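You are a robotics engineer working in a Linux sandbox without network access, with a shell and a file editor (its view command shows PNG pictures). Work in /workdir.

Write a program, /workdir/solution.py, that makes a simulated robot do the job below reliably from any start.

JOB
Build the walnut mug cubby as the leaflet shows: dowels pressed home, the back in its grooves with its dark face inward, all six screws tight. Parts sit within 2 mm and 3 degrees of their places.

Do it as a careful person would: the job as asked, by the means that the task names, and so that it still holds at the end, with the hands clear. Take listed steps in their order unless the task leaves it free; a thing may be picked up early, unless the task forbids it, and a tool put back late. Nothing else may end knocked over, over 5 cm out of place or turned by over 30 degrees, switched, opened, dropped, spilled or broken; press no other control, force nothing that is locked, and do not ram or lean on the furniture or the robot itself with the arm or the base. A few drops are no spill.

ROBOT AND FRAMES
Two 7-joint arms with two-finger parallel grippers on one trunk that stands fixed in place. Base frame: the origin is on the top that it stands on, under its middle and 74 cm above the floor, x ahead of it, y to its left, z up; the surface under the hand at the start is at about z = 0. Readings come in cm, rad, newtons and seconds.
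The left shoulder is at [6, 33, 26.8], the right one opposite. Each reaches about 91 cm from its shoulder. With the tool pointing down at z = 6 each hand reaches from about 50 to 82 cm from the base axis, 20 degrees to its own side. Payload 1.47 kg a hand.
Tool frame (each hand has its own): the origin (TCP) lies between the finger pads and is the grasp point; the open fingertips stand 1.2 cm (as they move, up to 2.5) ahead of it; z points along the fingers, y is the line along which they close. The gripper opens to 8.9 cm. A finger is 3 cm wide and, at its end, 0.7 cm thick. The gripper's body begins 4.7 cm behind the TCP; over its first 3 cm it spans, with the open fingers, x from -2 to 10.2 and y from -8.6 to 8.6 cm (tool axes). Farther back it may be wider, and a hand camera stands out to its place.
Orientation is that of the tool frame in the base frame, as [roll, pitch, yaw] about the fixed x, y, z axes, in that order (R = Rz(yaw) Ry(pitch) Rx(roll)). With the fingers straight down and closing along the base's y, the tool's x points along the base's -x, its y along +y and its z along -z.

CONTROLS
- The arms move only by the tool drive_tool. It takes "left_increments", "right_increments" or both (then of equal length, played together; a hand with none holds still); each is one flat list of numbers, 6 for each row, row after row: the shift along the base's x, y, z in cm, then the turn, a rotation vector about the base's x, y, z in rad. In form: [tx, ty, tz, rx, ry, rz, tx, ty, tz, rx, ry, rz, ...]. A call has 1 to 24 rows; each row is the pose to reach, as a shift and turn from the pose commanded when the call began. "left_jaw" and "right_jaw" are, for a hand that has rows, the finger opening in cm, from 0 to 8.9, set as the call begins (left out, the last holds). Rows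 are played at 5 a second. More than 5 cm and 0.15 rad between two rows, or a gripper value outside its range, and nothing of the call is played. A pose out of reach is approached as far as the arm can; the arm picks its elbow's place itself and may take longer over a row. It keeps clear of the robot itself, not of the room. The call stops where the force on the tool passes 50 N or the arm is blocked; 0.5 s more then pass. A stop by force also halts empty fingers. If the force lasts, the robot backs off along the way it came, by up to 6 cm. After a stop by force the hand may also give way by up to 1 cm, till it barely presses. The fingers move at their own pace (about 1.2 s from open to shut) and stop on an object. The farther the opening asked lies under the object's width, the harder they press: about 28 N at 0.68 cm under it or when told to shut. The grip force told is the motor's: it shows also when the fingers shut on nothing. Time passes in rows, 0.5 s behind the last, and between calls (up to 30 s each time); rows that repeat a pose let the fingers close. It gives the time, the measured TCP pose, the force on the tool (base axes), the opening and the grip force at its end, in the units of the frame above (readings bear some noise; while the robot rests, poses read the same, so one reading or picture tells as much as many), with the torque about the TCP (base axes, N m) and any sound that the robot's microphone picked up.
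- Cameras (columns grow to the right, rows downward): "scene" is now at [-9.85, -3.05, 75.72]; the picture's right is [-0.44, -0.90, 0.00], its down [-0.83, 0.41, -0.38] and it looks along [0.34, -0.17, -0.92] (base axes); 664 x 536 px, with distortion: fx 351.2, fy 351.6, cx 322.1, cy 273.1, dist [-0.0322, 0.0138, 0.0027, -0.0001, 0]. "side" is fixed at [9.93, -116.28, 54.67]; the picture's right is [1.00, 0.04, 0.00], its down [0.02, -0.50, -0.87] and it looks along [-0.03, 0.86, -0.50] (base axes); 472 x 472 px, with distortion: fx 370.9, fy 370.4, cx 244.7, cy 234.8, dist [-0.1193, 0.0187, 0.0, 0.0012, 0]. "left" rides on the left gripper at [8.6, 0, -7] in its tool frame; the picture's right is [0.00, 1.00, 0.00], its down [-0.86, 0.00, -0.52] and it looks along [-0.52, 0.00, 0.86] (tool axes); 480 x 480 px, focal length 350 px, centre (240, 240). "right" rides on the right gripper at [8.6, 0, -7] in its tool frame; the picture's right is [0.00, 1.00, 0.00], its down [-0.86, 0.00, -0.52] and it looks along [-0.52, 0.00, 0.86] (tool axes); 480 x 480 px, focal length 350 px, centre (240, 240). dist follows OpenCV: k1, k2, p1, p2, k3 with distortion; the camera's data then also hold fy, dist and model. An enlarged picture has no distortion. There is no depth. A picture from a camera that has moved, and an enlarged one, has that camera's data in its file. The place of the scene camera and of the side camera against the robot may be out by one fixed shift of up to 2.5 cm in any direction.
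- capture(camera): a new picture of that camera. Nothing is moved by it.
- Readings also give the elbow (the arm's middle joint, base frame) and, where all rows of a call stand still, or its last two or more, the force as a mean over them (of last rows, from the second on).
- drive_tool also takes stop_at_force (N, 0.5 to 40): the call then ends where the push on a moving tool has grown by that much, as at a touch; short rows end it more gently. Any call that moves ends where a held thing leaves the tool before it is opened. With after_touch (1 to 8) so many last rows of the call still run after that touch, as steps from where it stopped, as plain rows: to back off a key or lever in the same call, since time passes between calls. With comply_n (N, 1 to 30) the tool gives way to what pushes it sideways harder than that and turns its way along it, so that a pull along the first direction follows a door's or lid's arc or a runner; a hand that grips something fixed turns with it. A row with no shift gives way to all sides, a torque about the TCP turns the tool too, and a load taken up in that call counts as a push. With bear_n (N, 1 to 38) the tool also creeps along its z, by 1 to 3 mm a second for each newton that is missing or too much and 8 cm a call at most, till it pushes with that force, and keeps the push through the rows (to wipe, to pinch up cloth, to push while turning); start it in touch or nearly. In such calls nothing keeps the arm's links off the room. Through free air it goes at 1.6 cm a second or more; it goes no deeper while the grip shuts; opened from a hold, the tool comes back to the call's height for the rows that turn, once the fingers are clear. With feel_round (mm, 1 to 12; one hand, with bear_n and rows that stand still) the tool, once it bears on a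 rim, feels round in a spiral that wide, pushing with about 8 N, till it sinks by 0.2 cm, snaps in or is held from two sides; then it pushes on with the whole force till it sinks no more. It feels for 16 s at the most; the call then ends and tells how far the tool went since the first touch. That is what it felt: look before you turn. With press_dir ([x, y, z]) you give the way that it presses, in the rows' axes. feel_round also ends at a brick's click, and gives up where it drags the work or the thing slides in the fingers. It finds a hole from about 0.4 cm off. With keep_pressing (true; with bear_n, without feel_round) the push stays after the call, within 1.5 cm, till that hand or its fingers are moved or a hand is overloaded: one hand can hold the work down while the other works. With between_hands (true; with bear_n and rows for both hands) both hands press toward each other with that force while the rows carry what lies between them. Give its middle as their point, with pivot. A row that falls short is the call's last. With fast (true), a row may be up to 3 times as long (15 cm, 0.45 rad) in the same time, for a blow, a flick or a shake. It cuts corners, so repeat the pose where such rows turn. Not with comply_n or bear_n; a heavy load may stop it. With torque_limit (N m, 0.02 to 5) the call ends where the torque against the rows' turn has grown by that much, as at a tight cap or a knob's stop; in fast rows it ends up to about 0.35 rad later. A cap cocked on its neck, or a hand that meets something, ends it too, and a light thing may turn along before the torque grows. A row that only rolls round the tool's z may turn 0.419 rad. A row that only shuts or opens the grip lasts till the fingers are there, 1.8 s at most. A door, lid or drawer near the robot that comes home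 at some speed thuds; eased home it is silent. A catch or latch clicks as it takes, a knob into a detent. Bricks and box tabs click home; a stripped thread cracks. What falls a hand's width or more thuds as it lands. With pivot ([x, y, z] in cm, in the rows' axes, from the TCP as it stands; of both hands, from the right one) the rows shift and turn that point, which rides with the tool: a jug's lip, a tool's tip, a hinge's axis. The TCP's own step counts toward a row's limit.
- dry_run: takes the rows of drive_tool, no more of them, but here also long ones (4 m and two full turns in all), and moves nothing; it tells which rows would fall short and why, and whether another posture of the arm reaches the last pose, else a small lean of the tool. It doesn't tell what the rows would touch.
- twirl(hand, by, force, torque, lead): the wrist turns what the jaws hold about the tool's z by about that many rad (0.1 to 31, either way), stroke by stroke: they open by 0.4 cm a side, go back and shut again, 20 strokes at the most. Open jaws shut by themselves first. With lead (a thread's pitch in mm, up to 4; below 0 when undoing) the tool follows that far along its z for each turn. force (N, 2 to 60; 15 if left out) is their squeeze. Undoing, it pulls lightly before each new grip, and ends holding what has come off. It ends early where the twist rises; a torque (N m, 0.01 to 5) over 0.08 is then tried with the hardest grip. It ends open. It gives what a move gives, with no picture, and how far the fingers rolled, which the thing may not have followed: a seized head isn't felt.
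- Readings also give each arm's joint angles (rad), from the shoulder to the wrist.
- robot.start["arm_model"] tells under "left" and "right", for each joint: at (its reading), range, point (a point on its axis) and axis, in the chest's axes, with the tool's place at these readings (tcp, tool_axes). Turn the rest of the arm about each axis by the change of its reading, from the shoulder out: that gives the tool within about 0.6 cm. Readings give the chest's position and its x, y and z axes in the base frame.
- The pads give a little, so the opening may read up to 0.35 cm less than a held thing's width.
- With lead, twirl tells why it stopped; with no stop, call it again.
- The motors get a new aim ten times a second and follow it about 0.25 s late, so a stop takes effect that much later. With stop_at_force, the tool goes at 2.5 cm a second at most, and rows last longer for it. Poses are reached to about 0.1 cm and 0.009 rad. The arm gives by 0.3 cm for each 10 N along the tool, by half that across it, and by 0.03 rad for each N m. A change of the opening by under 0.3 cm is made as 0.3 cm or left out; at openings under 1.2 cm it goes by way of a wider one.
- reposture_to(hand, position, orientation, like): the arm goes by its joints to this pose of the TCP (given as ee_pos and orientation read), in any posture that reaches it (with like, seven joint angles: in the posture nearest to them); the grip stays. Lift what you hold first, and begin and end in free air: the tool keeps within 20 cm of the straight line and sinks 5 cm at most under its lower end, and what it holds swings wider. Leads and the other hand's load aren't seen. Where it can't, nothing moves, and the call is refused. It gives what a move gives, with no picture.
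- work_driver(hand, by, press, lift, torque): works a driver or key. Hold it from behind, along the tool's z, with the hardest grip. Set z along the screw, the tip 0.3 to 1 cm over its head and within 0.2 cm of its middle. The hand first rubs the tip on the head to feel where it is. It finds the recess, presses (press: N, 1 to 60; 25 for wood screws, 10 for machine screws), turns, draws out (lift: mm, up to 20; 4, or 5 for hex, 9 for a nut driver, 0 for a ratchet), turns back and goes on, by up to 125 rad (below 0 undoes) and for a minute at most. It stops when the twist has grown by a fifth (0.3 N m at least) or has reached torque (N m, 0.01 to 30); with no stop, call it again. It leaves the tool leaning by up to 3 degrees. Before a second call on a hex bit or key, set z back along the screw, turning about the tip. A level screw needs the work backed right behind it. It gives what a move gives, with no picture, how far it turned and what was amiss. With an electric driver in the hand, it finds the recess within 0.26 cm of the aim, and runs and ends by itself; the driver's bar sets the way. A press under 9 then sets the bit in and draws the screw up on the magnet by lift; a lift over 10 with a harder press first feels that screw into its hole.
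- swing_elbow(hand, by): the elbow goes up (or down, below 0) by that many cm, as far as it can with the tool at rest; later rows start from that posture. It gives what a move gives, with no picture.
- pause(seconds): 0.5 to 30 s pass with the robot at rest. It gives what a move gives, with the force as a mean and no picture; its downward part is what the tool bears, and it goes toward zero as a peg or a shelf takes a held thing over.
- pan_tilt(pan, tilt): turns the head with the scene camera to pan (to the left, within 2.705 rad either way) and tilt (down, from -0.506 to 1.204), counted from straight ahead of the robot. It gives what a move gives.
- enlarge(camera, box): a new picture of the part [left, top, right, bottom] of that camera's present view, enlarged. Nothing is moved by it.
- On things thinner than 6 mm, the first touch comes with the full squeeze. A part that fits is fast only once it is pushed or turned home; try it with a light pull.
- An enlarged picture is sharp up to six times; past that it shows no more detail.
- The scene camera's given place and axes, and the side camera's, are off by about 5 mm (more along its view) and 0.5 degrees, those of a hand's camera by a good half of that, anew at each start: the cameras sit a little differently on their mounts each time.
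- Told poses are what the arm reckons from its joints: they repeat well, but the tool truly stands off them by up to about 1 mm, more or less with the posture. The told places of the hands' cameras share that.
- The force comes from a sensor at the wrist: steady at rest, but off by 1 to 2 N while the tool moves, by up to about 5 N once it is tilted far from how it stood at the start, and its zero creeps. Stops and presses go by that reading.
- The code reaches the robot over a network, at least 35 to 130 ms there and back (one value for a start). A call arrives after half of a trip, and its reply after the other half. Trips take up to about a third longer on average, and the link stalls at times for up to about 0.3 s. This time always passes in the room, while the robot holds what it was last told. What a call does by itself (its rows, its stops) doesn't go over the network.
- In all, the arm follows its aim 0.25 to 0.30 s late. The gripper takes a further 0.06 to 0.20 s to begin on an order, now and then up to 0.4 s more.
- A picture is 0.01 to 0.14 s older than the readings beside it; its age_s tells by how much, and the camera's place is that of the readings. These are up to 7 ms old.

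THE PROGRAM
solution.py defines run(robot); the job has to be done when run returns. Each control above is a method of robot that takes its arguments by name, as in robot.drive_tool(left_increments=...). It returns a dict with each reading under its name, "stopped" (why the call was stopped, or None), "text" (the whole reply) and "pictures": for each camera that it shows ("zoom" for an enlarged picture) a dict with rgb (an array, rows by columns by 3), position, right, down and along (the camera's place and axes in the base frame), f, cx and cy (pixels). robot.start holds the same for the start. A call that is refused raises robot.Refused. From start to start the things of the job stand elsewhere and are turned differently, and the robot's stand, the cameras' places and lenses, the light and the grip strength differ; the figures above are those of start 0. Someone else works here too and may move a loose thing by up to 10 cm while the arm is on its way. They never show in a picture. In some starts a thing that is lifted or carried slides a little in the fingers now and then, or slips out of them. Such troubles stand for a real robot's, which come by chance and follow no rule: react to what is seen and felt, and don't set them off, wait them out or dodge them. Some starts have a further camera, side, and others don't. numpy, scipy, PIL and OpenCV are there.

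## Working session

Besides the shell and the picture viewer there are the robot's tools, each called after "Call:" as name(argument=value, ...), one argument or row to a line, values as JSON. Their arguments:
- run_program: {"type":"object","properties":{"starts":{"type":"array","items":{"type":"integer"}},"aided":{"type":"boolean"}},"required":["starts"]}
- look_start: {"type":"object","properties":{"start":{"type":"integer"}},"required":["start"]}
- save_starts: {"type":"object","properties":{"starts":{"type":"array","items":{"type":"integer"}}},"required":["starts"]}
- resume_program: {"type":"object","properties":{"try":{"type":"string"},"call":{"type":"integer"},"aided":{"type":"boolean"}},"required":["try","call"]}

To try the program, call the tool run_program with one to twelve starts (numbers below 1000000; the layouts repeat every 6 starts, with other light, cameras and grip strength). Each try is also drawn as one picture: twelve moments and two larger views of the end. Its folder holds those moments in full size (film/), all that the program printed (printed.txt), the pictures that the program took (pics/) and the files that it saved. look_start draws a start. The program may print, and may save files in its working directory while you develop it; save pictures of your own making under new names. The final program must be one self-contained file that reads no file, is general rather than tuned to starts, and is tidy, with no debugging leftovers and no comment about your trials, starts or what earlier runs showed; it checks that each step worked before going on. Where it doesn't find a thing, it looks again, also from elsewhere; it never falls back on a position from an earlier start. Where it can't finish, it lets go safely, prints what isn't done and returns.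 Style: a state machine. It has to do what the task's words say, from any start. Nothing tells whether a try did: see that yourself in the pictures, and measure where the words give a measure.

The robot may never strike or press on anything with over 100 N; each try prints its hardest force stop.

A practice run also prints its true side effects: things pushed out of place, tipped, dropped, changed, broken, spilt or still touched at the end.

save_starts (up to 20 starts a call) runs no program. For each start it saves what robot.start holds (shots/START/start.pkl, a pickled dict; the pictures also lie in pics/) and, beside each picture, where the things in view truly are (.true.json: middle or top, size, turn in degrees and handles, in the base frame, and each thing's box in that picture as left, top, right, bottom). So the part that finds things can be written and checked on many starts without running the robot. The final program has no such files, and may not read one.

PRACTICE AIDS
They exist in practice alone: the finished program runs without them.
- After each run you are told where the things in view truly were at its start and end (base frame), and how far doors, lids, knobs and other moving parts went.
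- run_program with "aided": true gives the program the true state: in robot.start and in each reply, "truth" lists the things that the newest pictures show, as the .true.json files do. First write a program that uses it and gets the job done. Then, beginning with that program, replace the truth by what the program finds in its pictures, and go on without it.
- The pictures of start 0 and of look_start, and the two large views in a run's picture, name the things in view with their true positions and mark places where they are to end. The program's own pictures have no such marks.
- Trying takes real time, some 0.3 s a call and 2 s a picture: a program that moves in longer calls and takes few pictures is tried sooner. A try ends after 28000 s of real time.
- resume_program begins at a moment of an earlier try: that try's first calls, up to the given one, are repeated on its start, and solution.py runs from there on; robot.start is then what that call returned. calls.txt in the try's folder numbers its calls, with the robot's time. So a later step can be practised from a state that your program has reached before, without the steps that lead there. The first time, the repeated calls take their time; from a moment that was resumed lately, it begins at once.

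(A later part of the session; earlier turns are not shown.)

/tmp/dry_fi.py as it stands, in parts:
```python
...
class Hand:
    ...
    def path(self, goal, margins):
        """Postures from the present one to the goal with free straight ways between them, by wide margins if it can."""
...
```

View /workdir/pics/m.png

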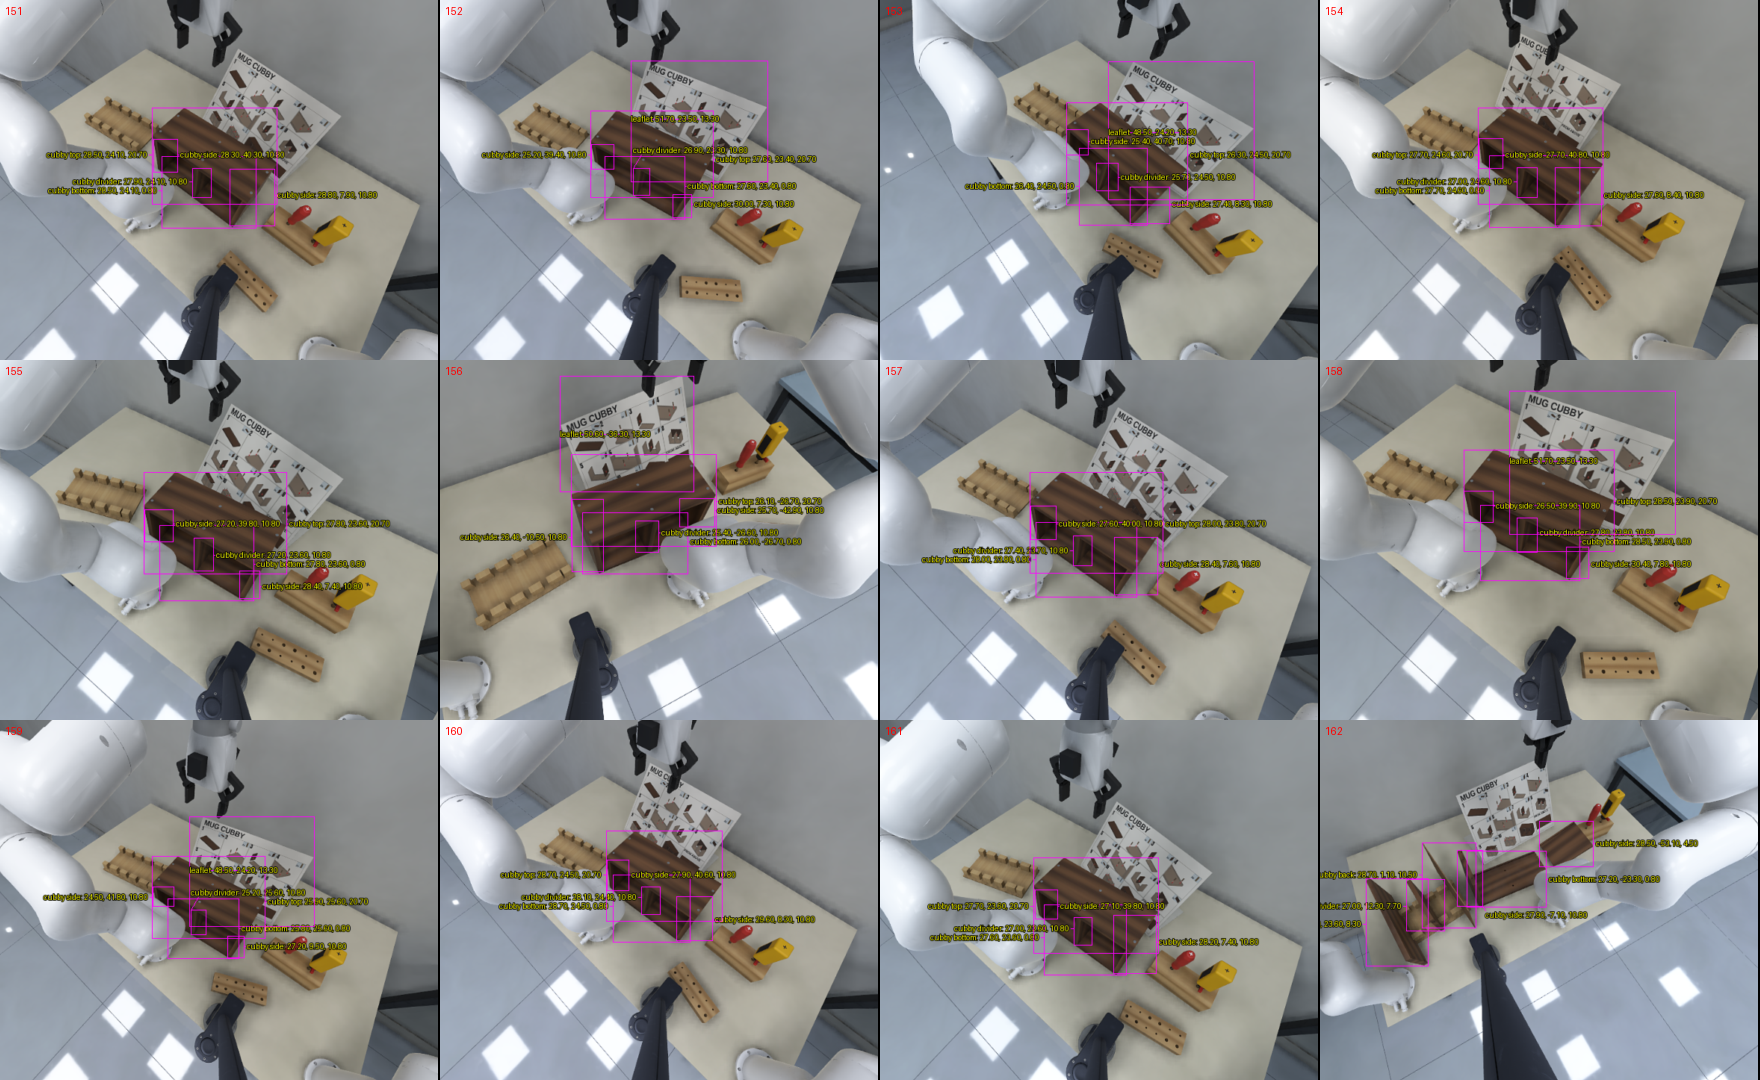

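View /workdir/runs/087_start154/film.png

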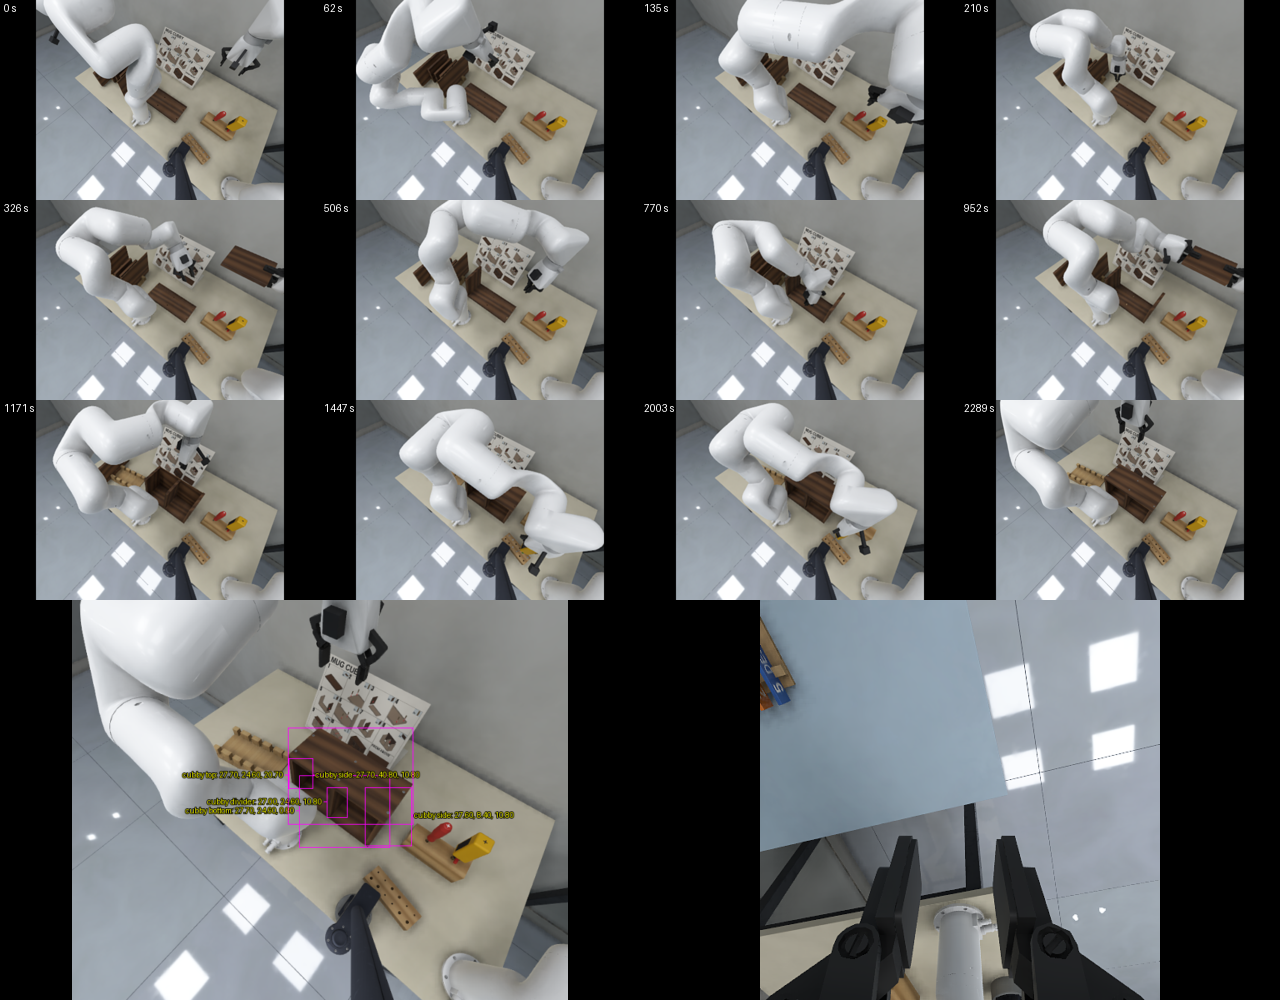

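View /workdir/runs/087_start158/film.png

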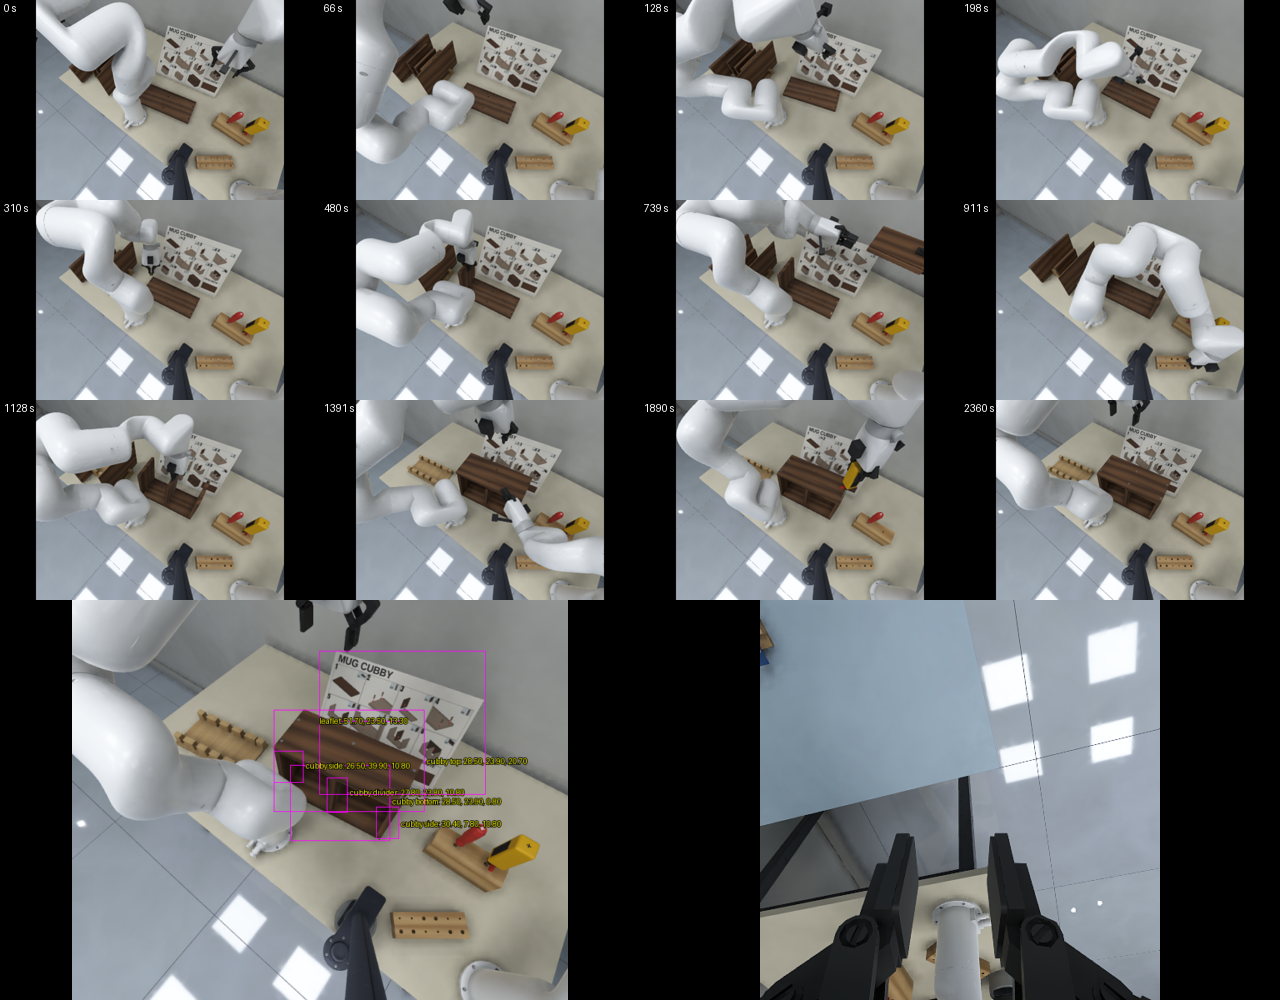

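View /workdir/runs/087_start162/film.png

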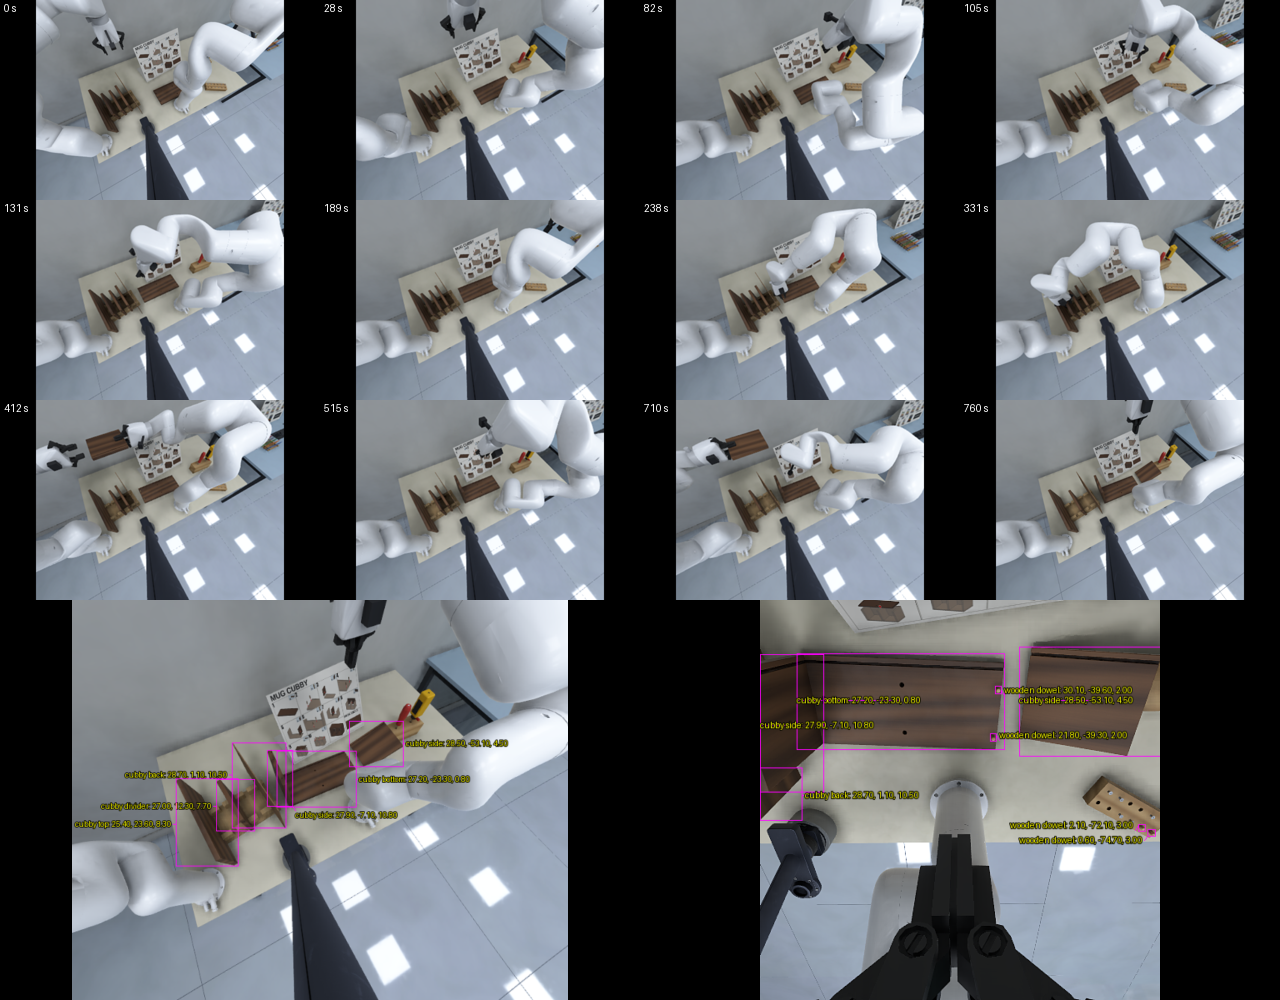

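```bash
cd /workdir; for s in 154 158; do echo "== $s"; grep -n "work_driver" runs/087_start$s/calls.txt | cut -c1-260; ls runs/087_start$s/pics | grep png | tail -12; done; echo; tail -22 runs/087_start162/calls.txt | cut -c1-260; ls runs/087_start162/pics | grep png | tail -6; grep -n "missing from the bit" -B45 -A25 dev/d_job.py
```

```text
== 154
846:846 1447.3 s work_driver
869:869 1505.9 s work_driver
893:893 1575.9 s work_driver
921:921 1637.5 s work_driver
942:942 1689.0 s work_driver
973:973 1759.4 s work_driver
998:998 1821.6 s work_driver
1023:1023 1882.2 s work_driver
1048:1048 1943.2 s work_driver
1072:1072 2003.5 s work_driver
1097:1097 2060.6 s work_driver
1173:1173 2181.8 s work_driver
1199:1199 2245.1 s work_driver
963_zoom.png
965_zoom.png
971_left.png
973_left.png
975_zoom.png
977_zoom.png
980_left.png
983_left.png
990_left.png
992_zoom.png
994_zoom.png
998_left.png
== 158
884:884 1580.4 s work_driver
911:911 1645.8 s work_driver
933:933 1713.8 s work_driver
959:959 1777.0 s work_driver
983:983 1833.2 s work_driver
1005:1005 1889.8 s work_driver
1029:1029 1950.6 s work_driver
1054:1054 2016.1 s work_driver
1080:1080 2067.5 s work_driver
1105:1105 2128.2 s work_driver
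1126:1126 2180.3 s work_driver
1157:1157 2245.6 s work_driver
1179:1179 2309.9 s work_driver
965_zoom.png
967_zoom.png
970_left.png
973_left.png
978_left.png
980_zoom.png
982_zoom.png
988_left.png
990_left.png
992_zoom.png
994_zoom.png
997_left.png

411 713.7 s drive_tool
412 717.5 s drive_tool
413 720.8 s drive_tool
414 721.9 s pause
415 722.0 s capture
416 724.3 s drive_tool
417 725.4 s pause
418 725.5 s capture
419 727.0 s drive_tool
420 729.6 s drive_tool
421 731.0 s drive_tool
422 732.5 s drive_tool
423 733.7 s drive_tool
424 738.1 s drive_tool
425 741.2 s drive_tool
426 743.6 s reposture_to
427 748.8 s drive_tool
428 752.7 s drive_tool
429 755.8 s drive_tool
430 756.8 s drive_tool
431 757.8 s drive_tool
432 759.8 s drive_tool
422_right.png
427_right.png
445_left.png
448_left.png
463_right.png
466_right.png
631-        """Lets the driver work, notes how and where it ended and draws it straight up."""
632-        hand = self.main
633-        self.stalled = bool(self.cell.call("work_driver", hand=hand.name, **options)["stopped"])
634-        hand.aim = self.worked = hand.T
635-        log("worked", self.cell.reply["stopped"], "bit at", apply(hand.T, self.tip), "yaw", yaw_of(hand.T), hand.q)
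636-        hand.rise(5, 1.0)
637-
638-    def fetch_screw(self):
639-        """Draws a screw out of the stand on the bit's magnet; a driver that has shifted much is first gripped anew."""
640-        slide, tilt = self.tip[2] + DRIVER_HOLD - DRIVER_LENGTH, np.linalg.norm(turn_vector(self.bit[:3, :3]))
641-        if not -0.4 < slide < 1.3 or tilt > 0.04:
642-            return self.return_driver
643-        self.screws.insert(0, self.screws.pop())
644-        head = (*self.screws[0], SCREW_HEAD)
645-        T, view = self.bit_over("stand", head, 3.5 + SCREW * self.again, roll=SEEKING_TURN)
646-        if self.screw_on:
647-            self.screws.append(self.screws.pop(0))
648-            return self.drive_screw
649-        offset = screw_head(view, apply(self.place["stand"], head))
650-        if offset is None:
651-            raise Trouble("the screw isn't seen in the stand")
652-        self.bit_to(shifted(T, offset) @ self.nearby, 0.55)
653-        self.work_driver(by=1.0, press=6, lift=20)
654-        self.look_at_bit()
655-        if self.screw_on or not self.stalled:
656-            self.carry_driver(True)
657-            return self.drive_screw
658-        return self.return_driver if self.tries == 3 else self.fetch_screw
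659-
660-    def drive_screw(self):
661-        """Feels the hanging screw into its hole and drives it home."""
662-        hand = self.main
663-        T, _ = self.bit_over("cubby", np.add(self.hole, (0, 0, SCREW - RECESS)), 4)
664-        if not self.screw_on:
665-            return self.screw_dropped()
666-        self.bit_to(T @ self.nearby, 0.5)
667-        depth = T[2, 3] - self.lower_bit(T[2, 3] - 2.3, 4, 0.12)
668-        log("sunk", depth, hand.force, T[:3, 3] - apply(hand.T, self.tip))
669-        if depth < 0.55:
670-            hand.rise(4, 0.5)
671-            raise Trouble("the screw doesn't find its hole")
672-        self.work_driver(by=60.0, press=25, lift=4)
673-        return self.check_screw
674-
675-    def screw_dropped(self):
676:        print("A screw is missing from the bit.")
677-        return self.fetch_screw
678-
679-    def check_screw(self):
680-        """A screw is tight when the driver came to a stand with it and its head lies flush in the top."""
681-        hole = apply(self.place["cubby"], self.hole)
682-        view = self.look_at_bit(hole)
683-        if self.screw_on:
684-            return self.drive_screw
685-        ended, height = apply(self.worked, self.tip)[2] - TOP, head_height(view, hole)
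686-        log("head", height, "ended", ended, (hole - apply(self.worked, self.tip)) @ self.worked[:3, :3])
687-        home = self.stalled and ended < 0.3
688-        if not home or height is None or height > 0.4:
689-            T, view = self.bit_over("cubby", self.hole, 8)
690-            height = head_height(view, T[:3, 3])
691-            log("head again", height)
692-            if height is None:
693-                return self.screw_dropped()
694-            if not home or height > 0.4:
695-                self.bit_to(T, height + 1)
696-                self.lower_bit(TOP - RECESS, 4, 0.15)
697-                self.main.rise(0.7)
698-                self.work_driver(by=60.0, press=30, lift=4)
699-                return self.check_screw
700-        del self.screws[0]
701-        self.filled.append(self.hole)
```

```bash
cd /workdir; for s in 154 158; do echo "== $s"; ls runs/087_start$s/pics | grep png | sort -n | tail -42 | tr '\n' ' '; echo; ls runs/087_start$s/film; done; sed -n 1090,1240p runs/087_start154/calls.txt | grep -v drive_tool | tr '\n' ';'; sed -n 700,790p dev/d_job.py
```

```text
== 154
1182_zoom.png 1184_zoom.png 1187_left.png 1190_left.png 1192_left.png 1194_zoom.png 1196_zoom.png 1199_left.png 1202_left.png 1210_zoom.png 1213_left.png 1218_zoom.png 1223_left.png 1225_zoom.png 1231_left.png 1233_left.png 1235_zoom.png 1237_zoom.png 1240_left.png 1243_left.png 1247_left.png 1249_zoom.png 1251_zoom.png 1256_left.png 1258_left.png 1260_zoom.png 1262_zoom.png 1265_left.png 1268_left.png 1274_left.png 1276_zoom.png 1278_zoom.png 1282_left.png 1284_left.png 1286_zoom.png 1288_zoom.png 1291_left.png 1293_left.png 1295_zoom.png 1297_zoom.png 1300_left.png 1306_zoom.png 
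00_0s.png
01_62s.png
02_135s.png
03_210s.png
04_326s.png
05_506s.png
06_770s.png
07_952s.png
08_1171s.png
09_1447s.png
10_2003s.png
11_2289s.png
== 158
1177_left.png 1179_zoom.png 1181_zoom.png 1185_left.png 1187_left.png 1189_zoom.png 1191_zoom.png 1194_left.png 1198_left.png 1200_zoom.png 1202_zoom.png 1206_left.png 1208_left.png 1210_zoom.png 1212_zoom.png 1216_left.png 1218_left.png 1220_zoom.png 1222_zoom.png 1225_left.png 1230_left.png 1232_zoom.png 1234_zoom.png 1238_left.png 1240_left.png 1242_zoom.png 1244_zoom.png 1247_left.png 1252_left.png 1254_zoom.png 1256_zoom.png 1260_left.png 1262_left.png 1264_zoom.png 1266_zoom.png 1269_left.png 1272_left.png 1274_left.png 1276_zoom.png 1278_zoom.png 1281_left.png 1288_zoom.png 
00_0s.png
01_66s.png
02_128s.png
03_198s.png
04_310s.png
05_480s.png
06_739s.png
07_911s.png
08_1128s.png
09_1391s.png
10_1890s.png
11_2360s.png
1091 2023.9 s pause;1092 2024.0 s capture;1094 2025.8 s pause;1095 2025.9 s capture;1097 2060.6 s work_driver;1099 2063.3 s pause;1100 2063.3 s capture;1101 2064.4 s pause;1102 2064.5 s enlarge;1103 2066.8 s pause;1104 2066.9 s enlarge;1107 2075.5 s pause;1108 2075.5 s capture;1109 2076.8 s pause;1110 2076.8 s capture;1111 2077.9 s pause;1112 2078.0 s enlarge;1113 2080.3 s pause;1114 2080.3 s enlarge;1116 2082.6 s pause;1117 2082.6 s capture;1119 2084.5 s pause;1120 2084.6 s capture;1121 2085.7 s pause;1122 2085.7 s capture;1123 2086.8 s pause;1124 2086.8 s enlarge;1125 2089.2 s pause;1126 2089.3 s enlarge;1128 2091.5 s pause;1129 2091.6 s capture;1131 2093.4 s pause;1132 2093.5 s capture;1139 2105.1 s pause;1140 2105.2 s enlarge;1142 2107.6 s pause;1143 2107.7 s capture;1146 2110.9 s pause;1147 2111.0 s enlarge;1151 2120.1 s pause;1152 2120.2 s capture;1153 2121.3 s pause;1154 2121.3 s enlarge;1159 2133.7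 s pause;1160 2133.8 s capture;1161 2135.0 s pause;1162 2135.0 s capture;1163 2136.2 s pause;1164 2136.2 s enlarge;1165 2138.3 s pause;1166 2138.4 s enlarge;1168 2140.8 s pause;1169 2140.8 s capture;1171 2142.7 s pause;1172 2142.8 s capture;1173 2181.8 s work_driver;1175 2184.4 s pause;1176 2184.5 s capture;1177 2185.6 s pause;1178 2185.6 s enlarge;1179 2187.8 s pause;1180 2187.9 s enlarge;1184 2198.9 s pause;1185 2199.0 s capture;1186 2200.4 s pause;1187 2200.4 s capture;1188 2201.5 s pause;1189 2201.6 s enlarge;1190 2203.9 s pause;1191 2203.9 s enlarge;1193 2206.1 s pause;1194 2206.2 s capture;1196 2208.1 s pause;1197 2208.1 s capture;1199 2245.1 s work_driver;1201 2247.7 s pause;1202 2247.8 s capture;1203 2248.9 s pause;1204 2249.0 s enlarge;1205 2251.3 s pause;1206 2251.4 s enlarge;1209 2259.7 s pause;1210 2259.7 s capture;1211 2260.9 s pause;1212 2260.9 s capture;1213 2262.0 s pause;1214 2262.1 s enlarge;1215 2264.3 s pause;1216 2264.3 s enlarge;1218 2266.4 s pause;1219 2266.4 s capture;1220 2267.5 s pause;1221 2267.6 s capture;1222 2268.7 s pause;1223 2268.7 s enlarge;1224 2271.0 s pause;1225 2271.0 s enlarge;1227 2273.2 s pause;1228 2273.3 s capture;1233 2283.4 s pause;1234 2283.5 s enlarge;1237 2289.4 s reposture_to;        del self.screws[0]
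        self.filled.append(self.hole)
        return self.next_step()

    def return_driver(self):
        """Stands the driver in its hole in the block."""
        hand, hole = self.main, np.r_[self.holster[:2, 3], BLOCK_TOP]
        T, view = self.bit_over("block", hole, 6, [yaw_of(self.holster)])
        if self.screw_on:
            return self.drive_screw
        self.bit_to(T, 4)
        view = self.look_at_bit(T[:3, 3])
        off = spot_offset(view, T[:3, 3], BLOCK_HOLE, view.grey)
        T = T if off is None else shifted(T, off)
        self.bit_to(T @ self.nearby, 1)
        height = self.lower_bit(DRIVER_TIP - 0.4, 6, 0.4)
        log("holstered", height - DRIVER_TIP, T[:3, 3] - apply(hand.T, self.tip), hand.force)
        if height > DRIVER_TIP + 1:
            hand.rise(DRIVER_LIFT - height)
            raise Trouble("the driver doesn't go into its hole")
        hand.release(6.5)
        self.driver = None
        self.note("driver", flat(*T[:2, 3], yaw_of(T)))
        hand.rise(9)
        self.find_driver()
        return self.next_step()

    # the end

    def finish(self):
        self.main.jaw(WIDE_OPEN)
        self.park(self.main)
        print("The cubby is built.")

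    def recover(self, state, trouble):
        """Gives the state to go on with after a step did not work out."""
        print(f"{state.__name__}: {trouble}")
        log("TROUBLE", state.__name__, trouble, self.cell.reply["stopped"])
        if state == self.give_up:
            return None
        if isinstance(trouble, Astray):
            self.pending = state
            return self.square_up
        if state == self.square_up and self.again:  # the bottom is worked on where it lies
            return self.pending
        if isinstance(trouble, Lost):
            self.lost = trouble
            return self.trace_lost
        return state

    def trace_lost(self):
        """Goes on with a thing that slipped out over its old place or its new one; the next state checks it there."""
        def over(thing, point):
            return np.linalg.norm((apply(self.place[thing], point) - self.lost.spot)[:2]) < 1.5

        if self.lost.hand is self.main:
            self.main.rise(6)
        if "top" in self.built:
            self.driver = None
            if over("block", self.holster[:3, 3]):
                self.note("driver", self.place["block"] @ self.holster)
                return self.fetch_driver
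        elif self.hole not in self.filled:
            if over("stand", (*self.pin, 0)):
                self.dowels.append(self.pin)
                return self.fetch_dowel
            if over("cubby", self.hole):
                self.spot = pose((*self.hole[:2], DOWEL_HOME), (inverse(self.place["cubby"]) @ self.main.aim)[:3, :3])
                return self.press_dowel
        elif over("rack", in_rack(self.part)[:3, 3]):
            self.racked.append(self.part)
            self.note("rack")
            return self.fetch_board
        elif over("cubby", PLACE[self.part]):
            self.add_part(self.part)
            return {"back": self.seat_back, "top": self.leave_top}.get(self.part, self.press_upright)
        return self.give_up

    def set_down(self, hand):
        """Lays what a hand holds on a free part of the table."""
        ends, ways = sorted(self.place[thing][1, 3] for thing in ("rack", "block")), []
        for pitch in rad((35, 60, 90)):
            for spot in [(x, y, 0) for y in np.linspace(*ends, 7) for x in (20, 34, 48)]:
                away = unit(spot - hand.base)
                T = aimed(spot, np.cos(pitch) * away - np.sin(pitch) * Z, np.cross(Z, away))
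                T = shifted(T, (hand.load[:, 3] - apply(T, hand.load[:, :3])[:, 2]).max() * Z)
                ways.append([shifted(T, 2 * Z), T, drawn_back(T, 7)])
        above, low, out = ways[hand.choose(ways)]
        hand.travel(above, low, out)
        hand.touch(shifted(low, -Z), 4)
        hand.release(WIDE_OPEN)
```

```bash
cd /workdir; python3 - <<'E'
from PIL import Image, ImageDraw
import glob,os,re
def last(s,n):
    fs=sorted(glob.glob(f'runs/087_start{s}/pics/*_left.png'),key=lambda f:int(os.path.basename(f).split('_')[0]))
    return fs[-n:]
for s in (154,158):
    fs=last(s,24)
    m=Image.new('RGB',(6*320,4*320))
    for i,f in enumerate(fs):
        im=Image.open(f).convert('RGB').resize((320,320)); ImageDraw.Draw(im).text((4,4),os.path.basename(f),fill=(255,0,0)); m.paste(im,((i%6)*320,(i//6)*320))
    m.save(f'pics/m{s}.png')
    im=Image.open(sorted(glob.glob(f'runs/087_start{s}/film/*.png'))[-1]); print(im.size)
E
```

```text
(640, 400)
(640, 400)
```

View /workdir/pics/m154.png

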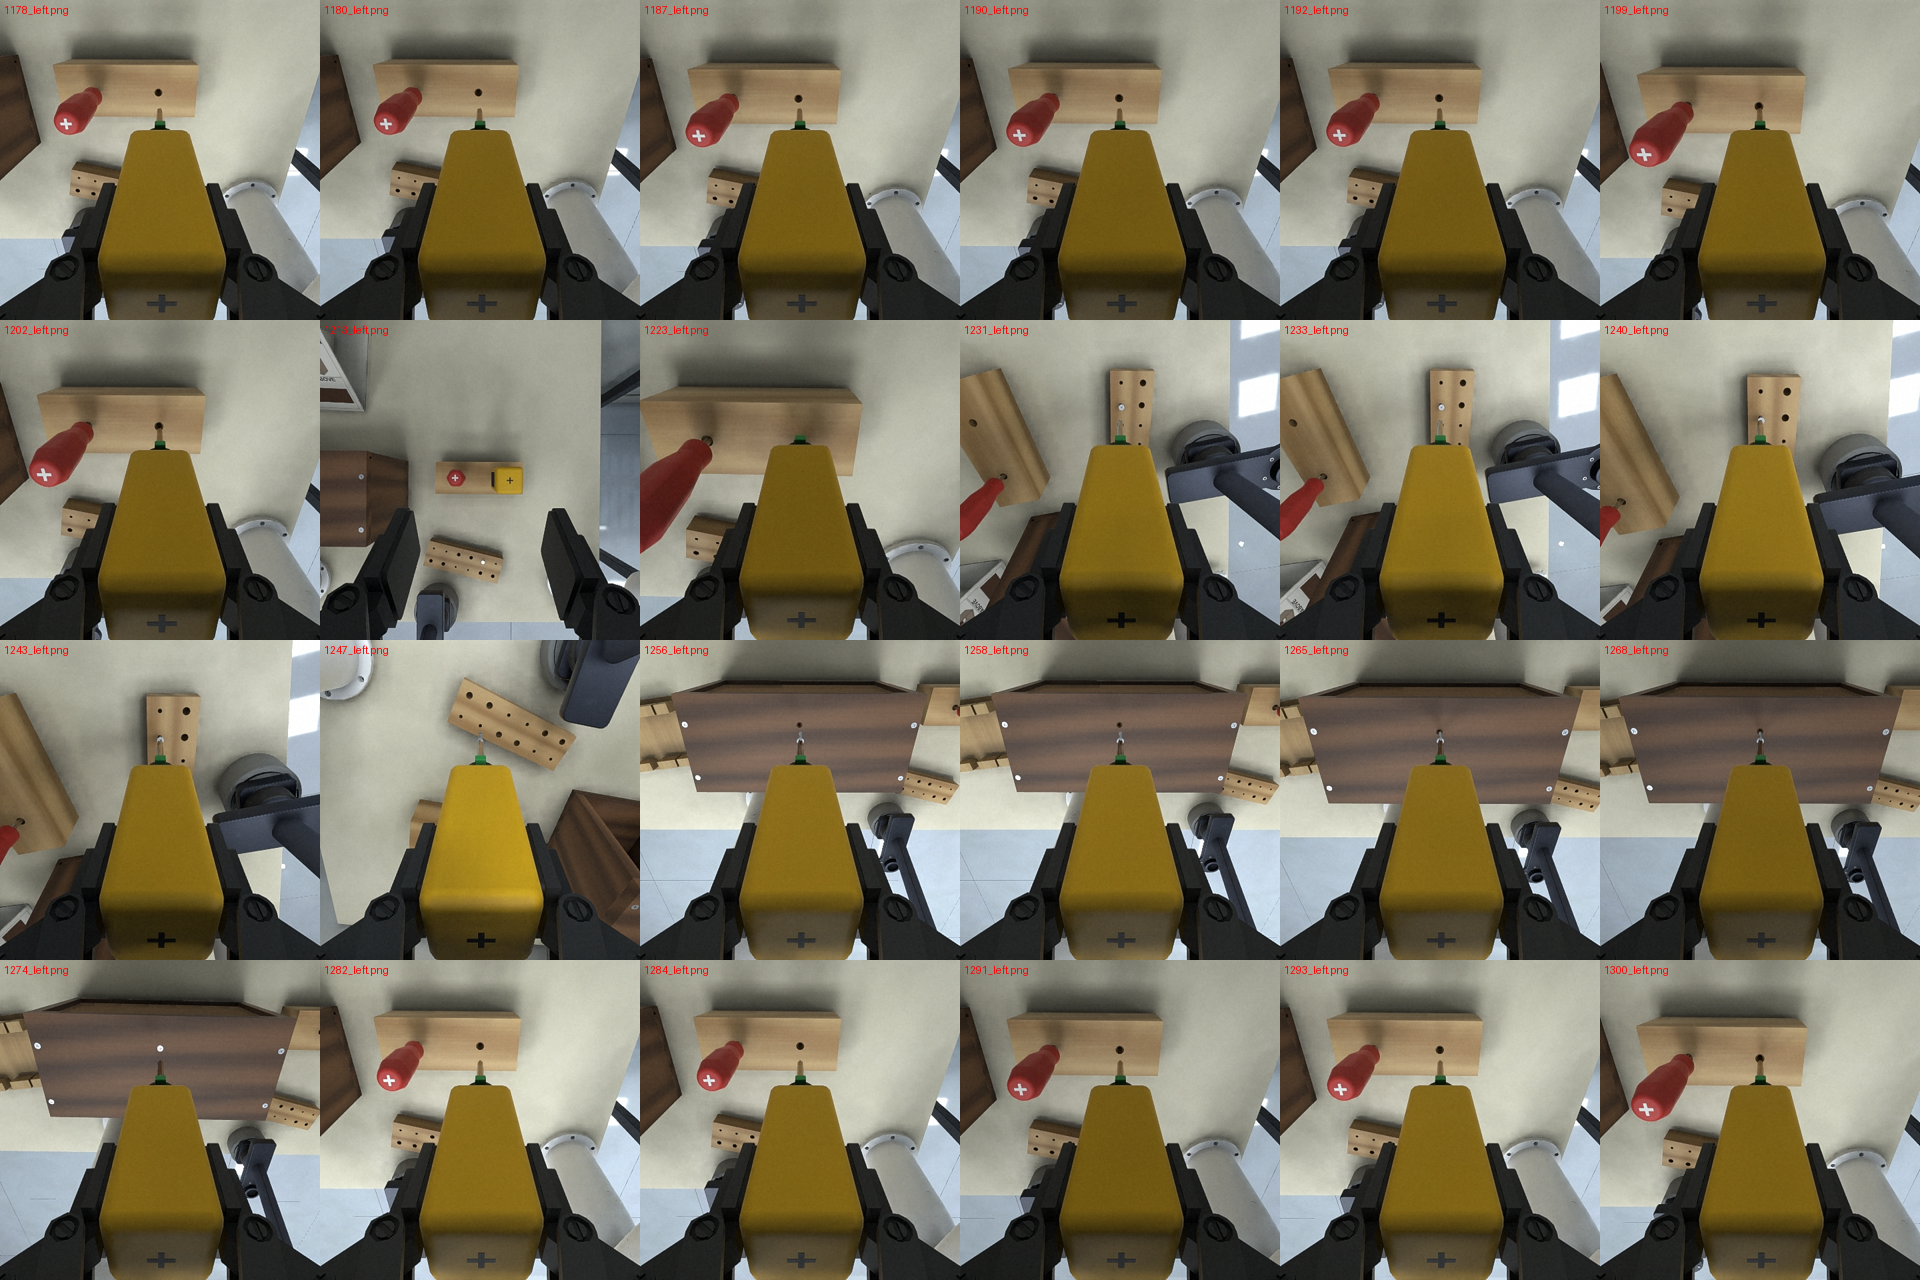

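```bash
cd /workdir; python3 - <<'E'
from PIL import Image, ImageDraw
import glob,os,re,json
import numpy as np
# the first hand picture after each work_driver call
for s in (154,158):
    calls=[l.split() for l in open(f'runs/087_start{s}/calls.txt')]
    calls=[c for c in calls if c and c[0].isdigit()]
    pics=sorted([f for f in glob.glob(f'runs/087_start{s}/pics/*.png') if not os.path.basename(f).startswith('000')],key=lambda f:int(os.path.basename(f).split('_')[0]))
    takes=[i for i,c in enumerate(calls) if c[3] in('capture','enlarge')]
    print(s,len(takes),len(pics))
    wd=[i for i,c in enumerate(calls) if c[3]=='work_driver']
    out=[]
    for w in wd:
        k=next(j for j,i in enumerate(takes) if i>w)
        out.append(pics[k+len(pics)-len(takes)])
    m=Image.new('RGB',(5*400,3*330))
    for i,f in enumerate(out):
        im=Image.open(f).convert('RGB').crop((0,0,480,396)).resize((400,330)); ImageDraw.Draw(im).text((4,4),os.path.basename(f),fill=(255,0,0)); m.paste(im,((i%5)*400,(i//5)*330))
    m.save(f'pics/m{s}.png')
E
```

```text
154 235 235
158 217 217
```

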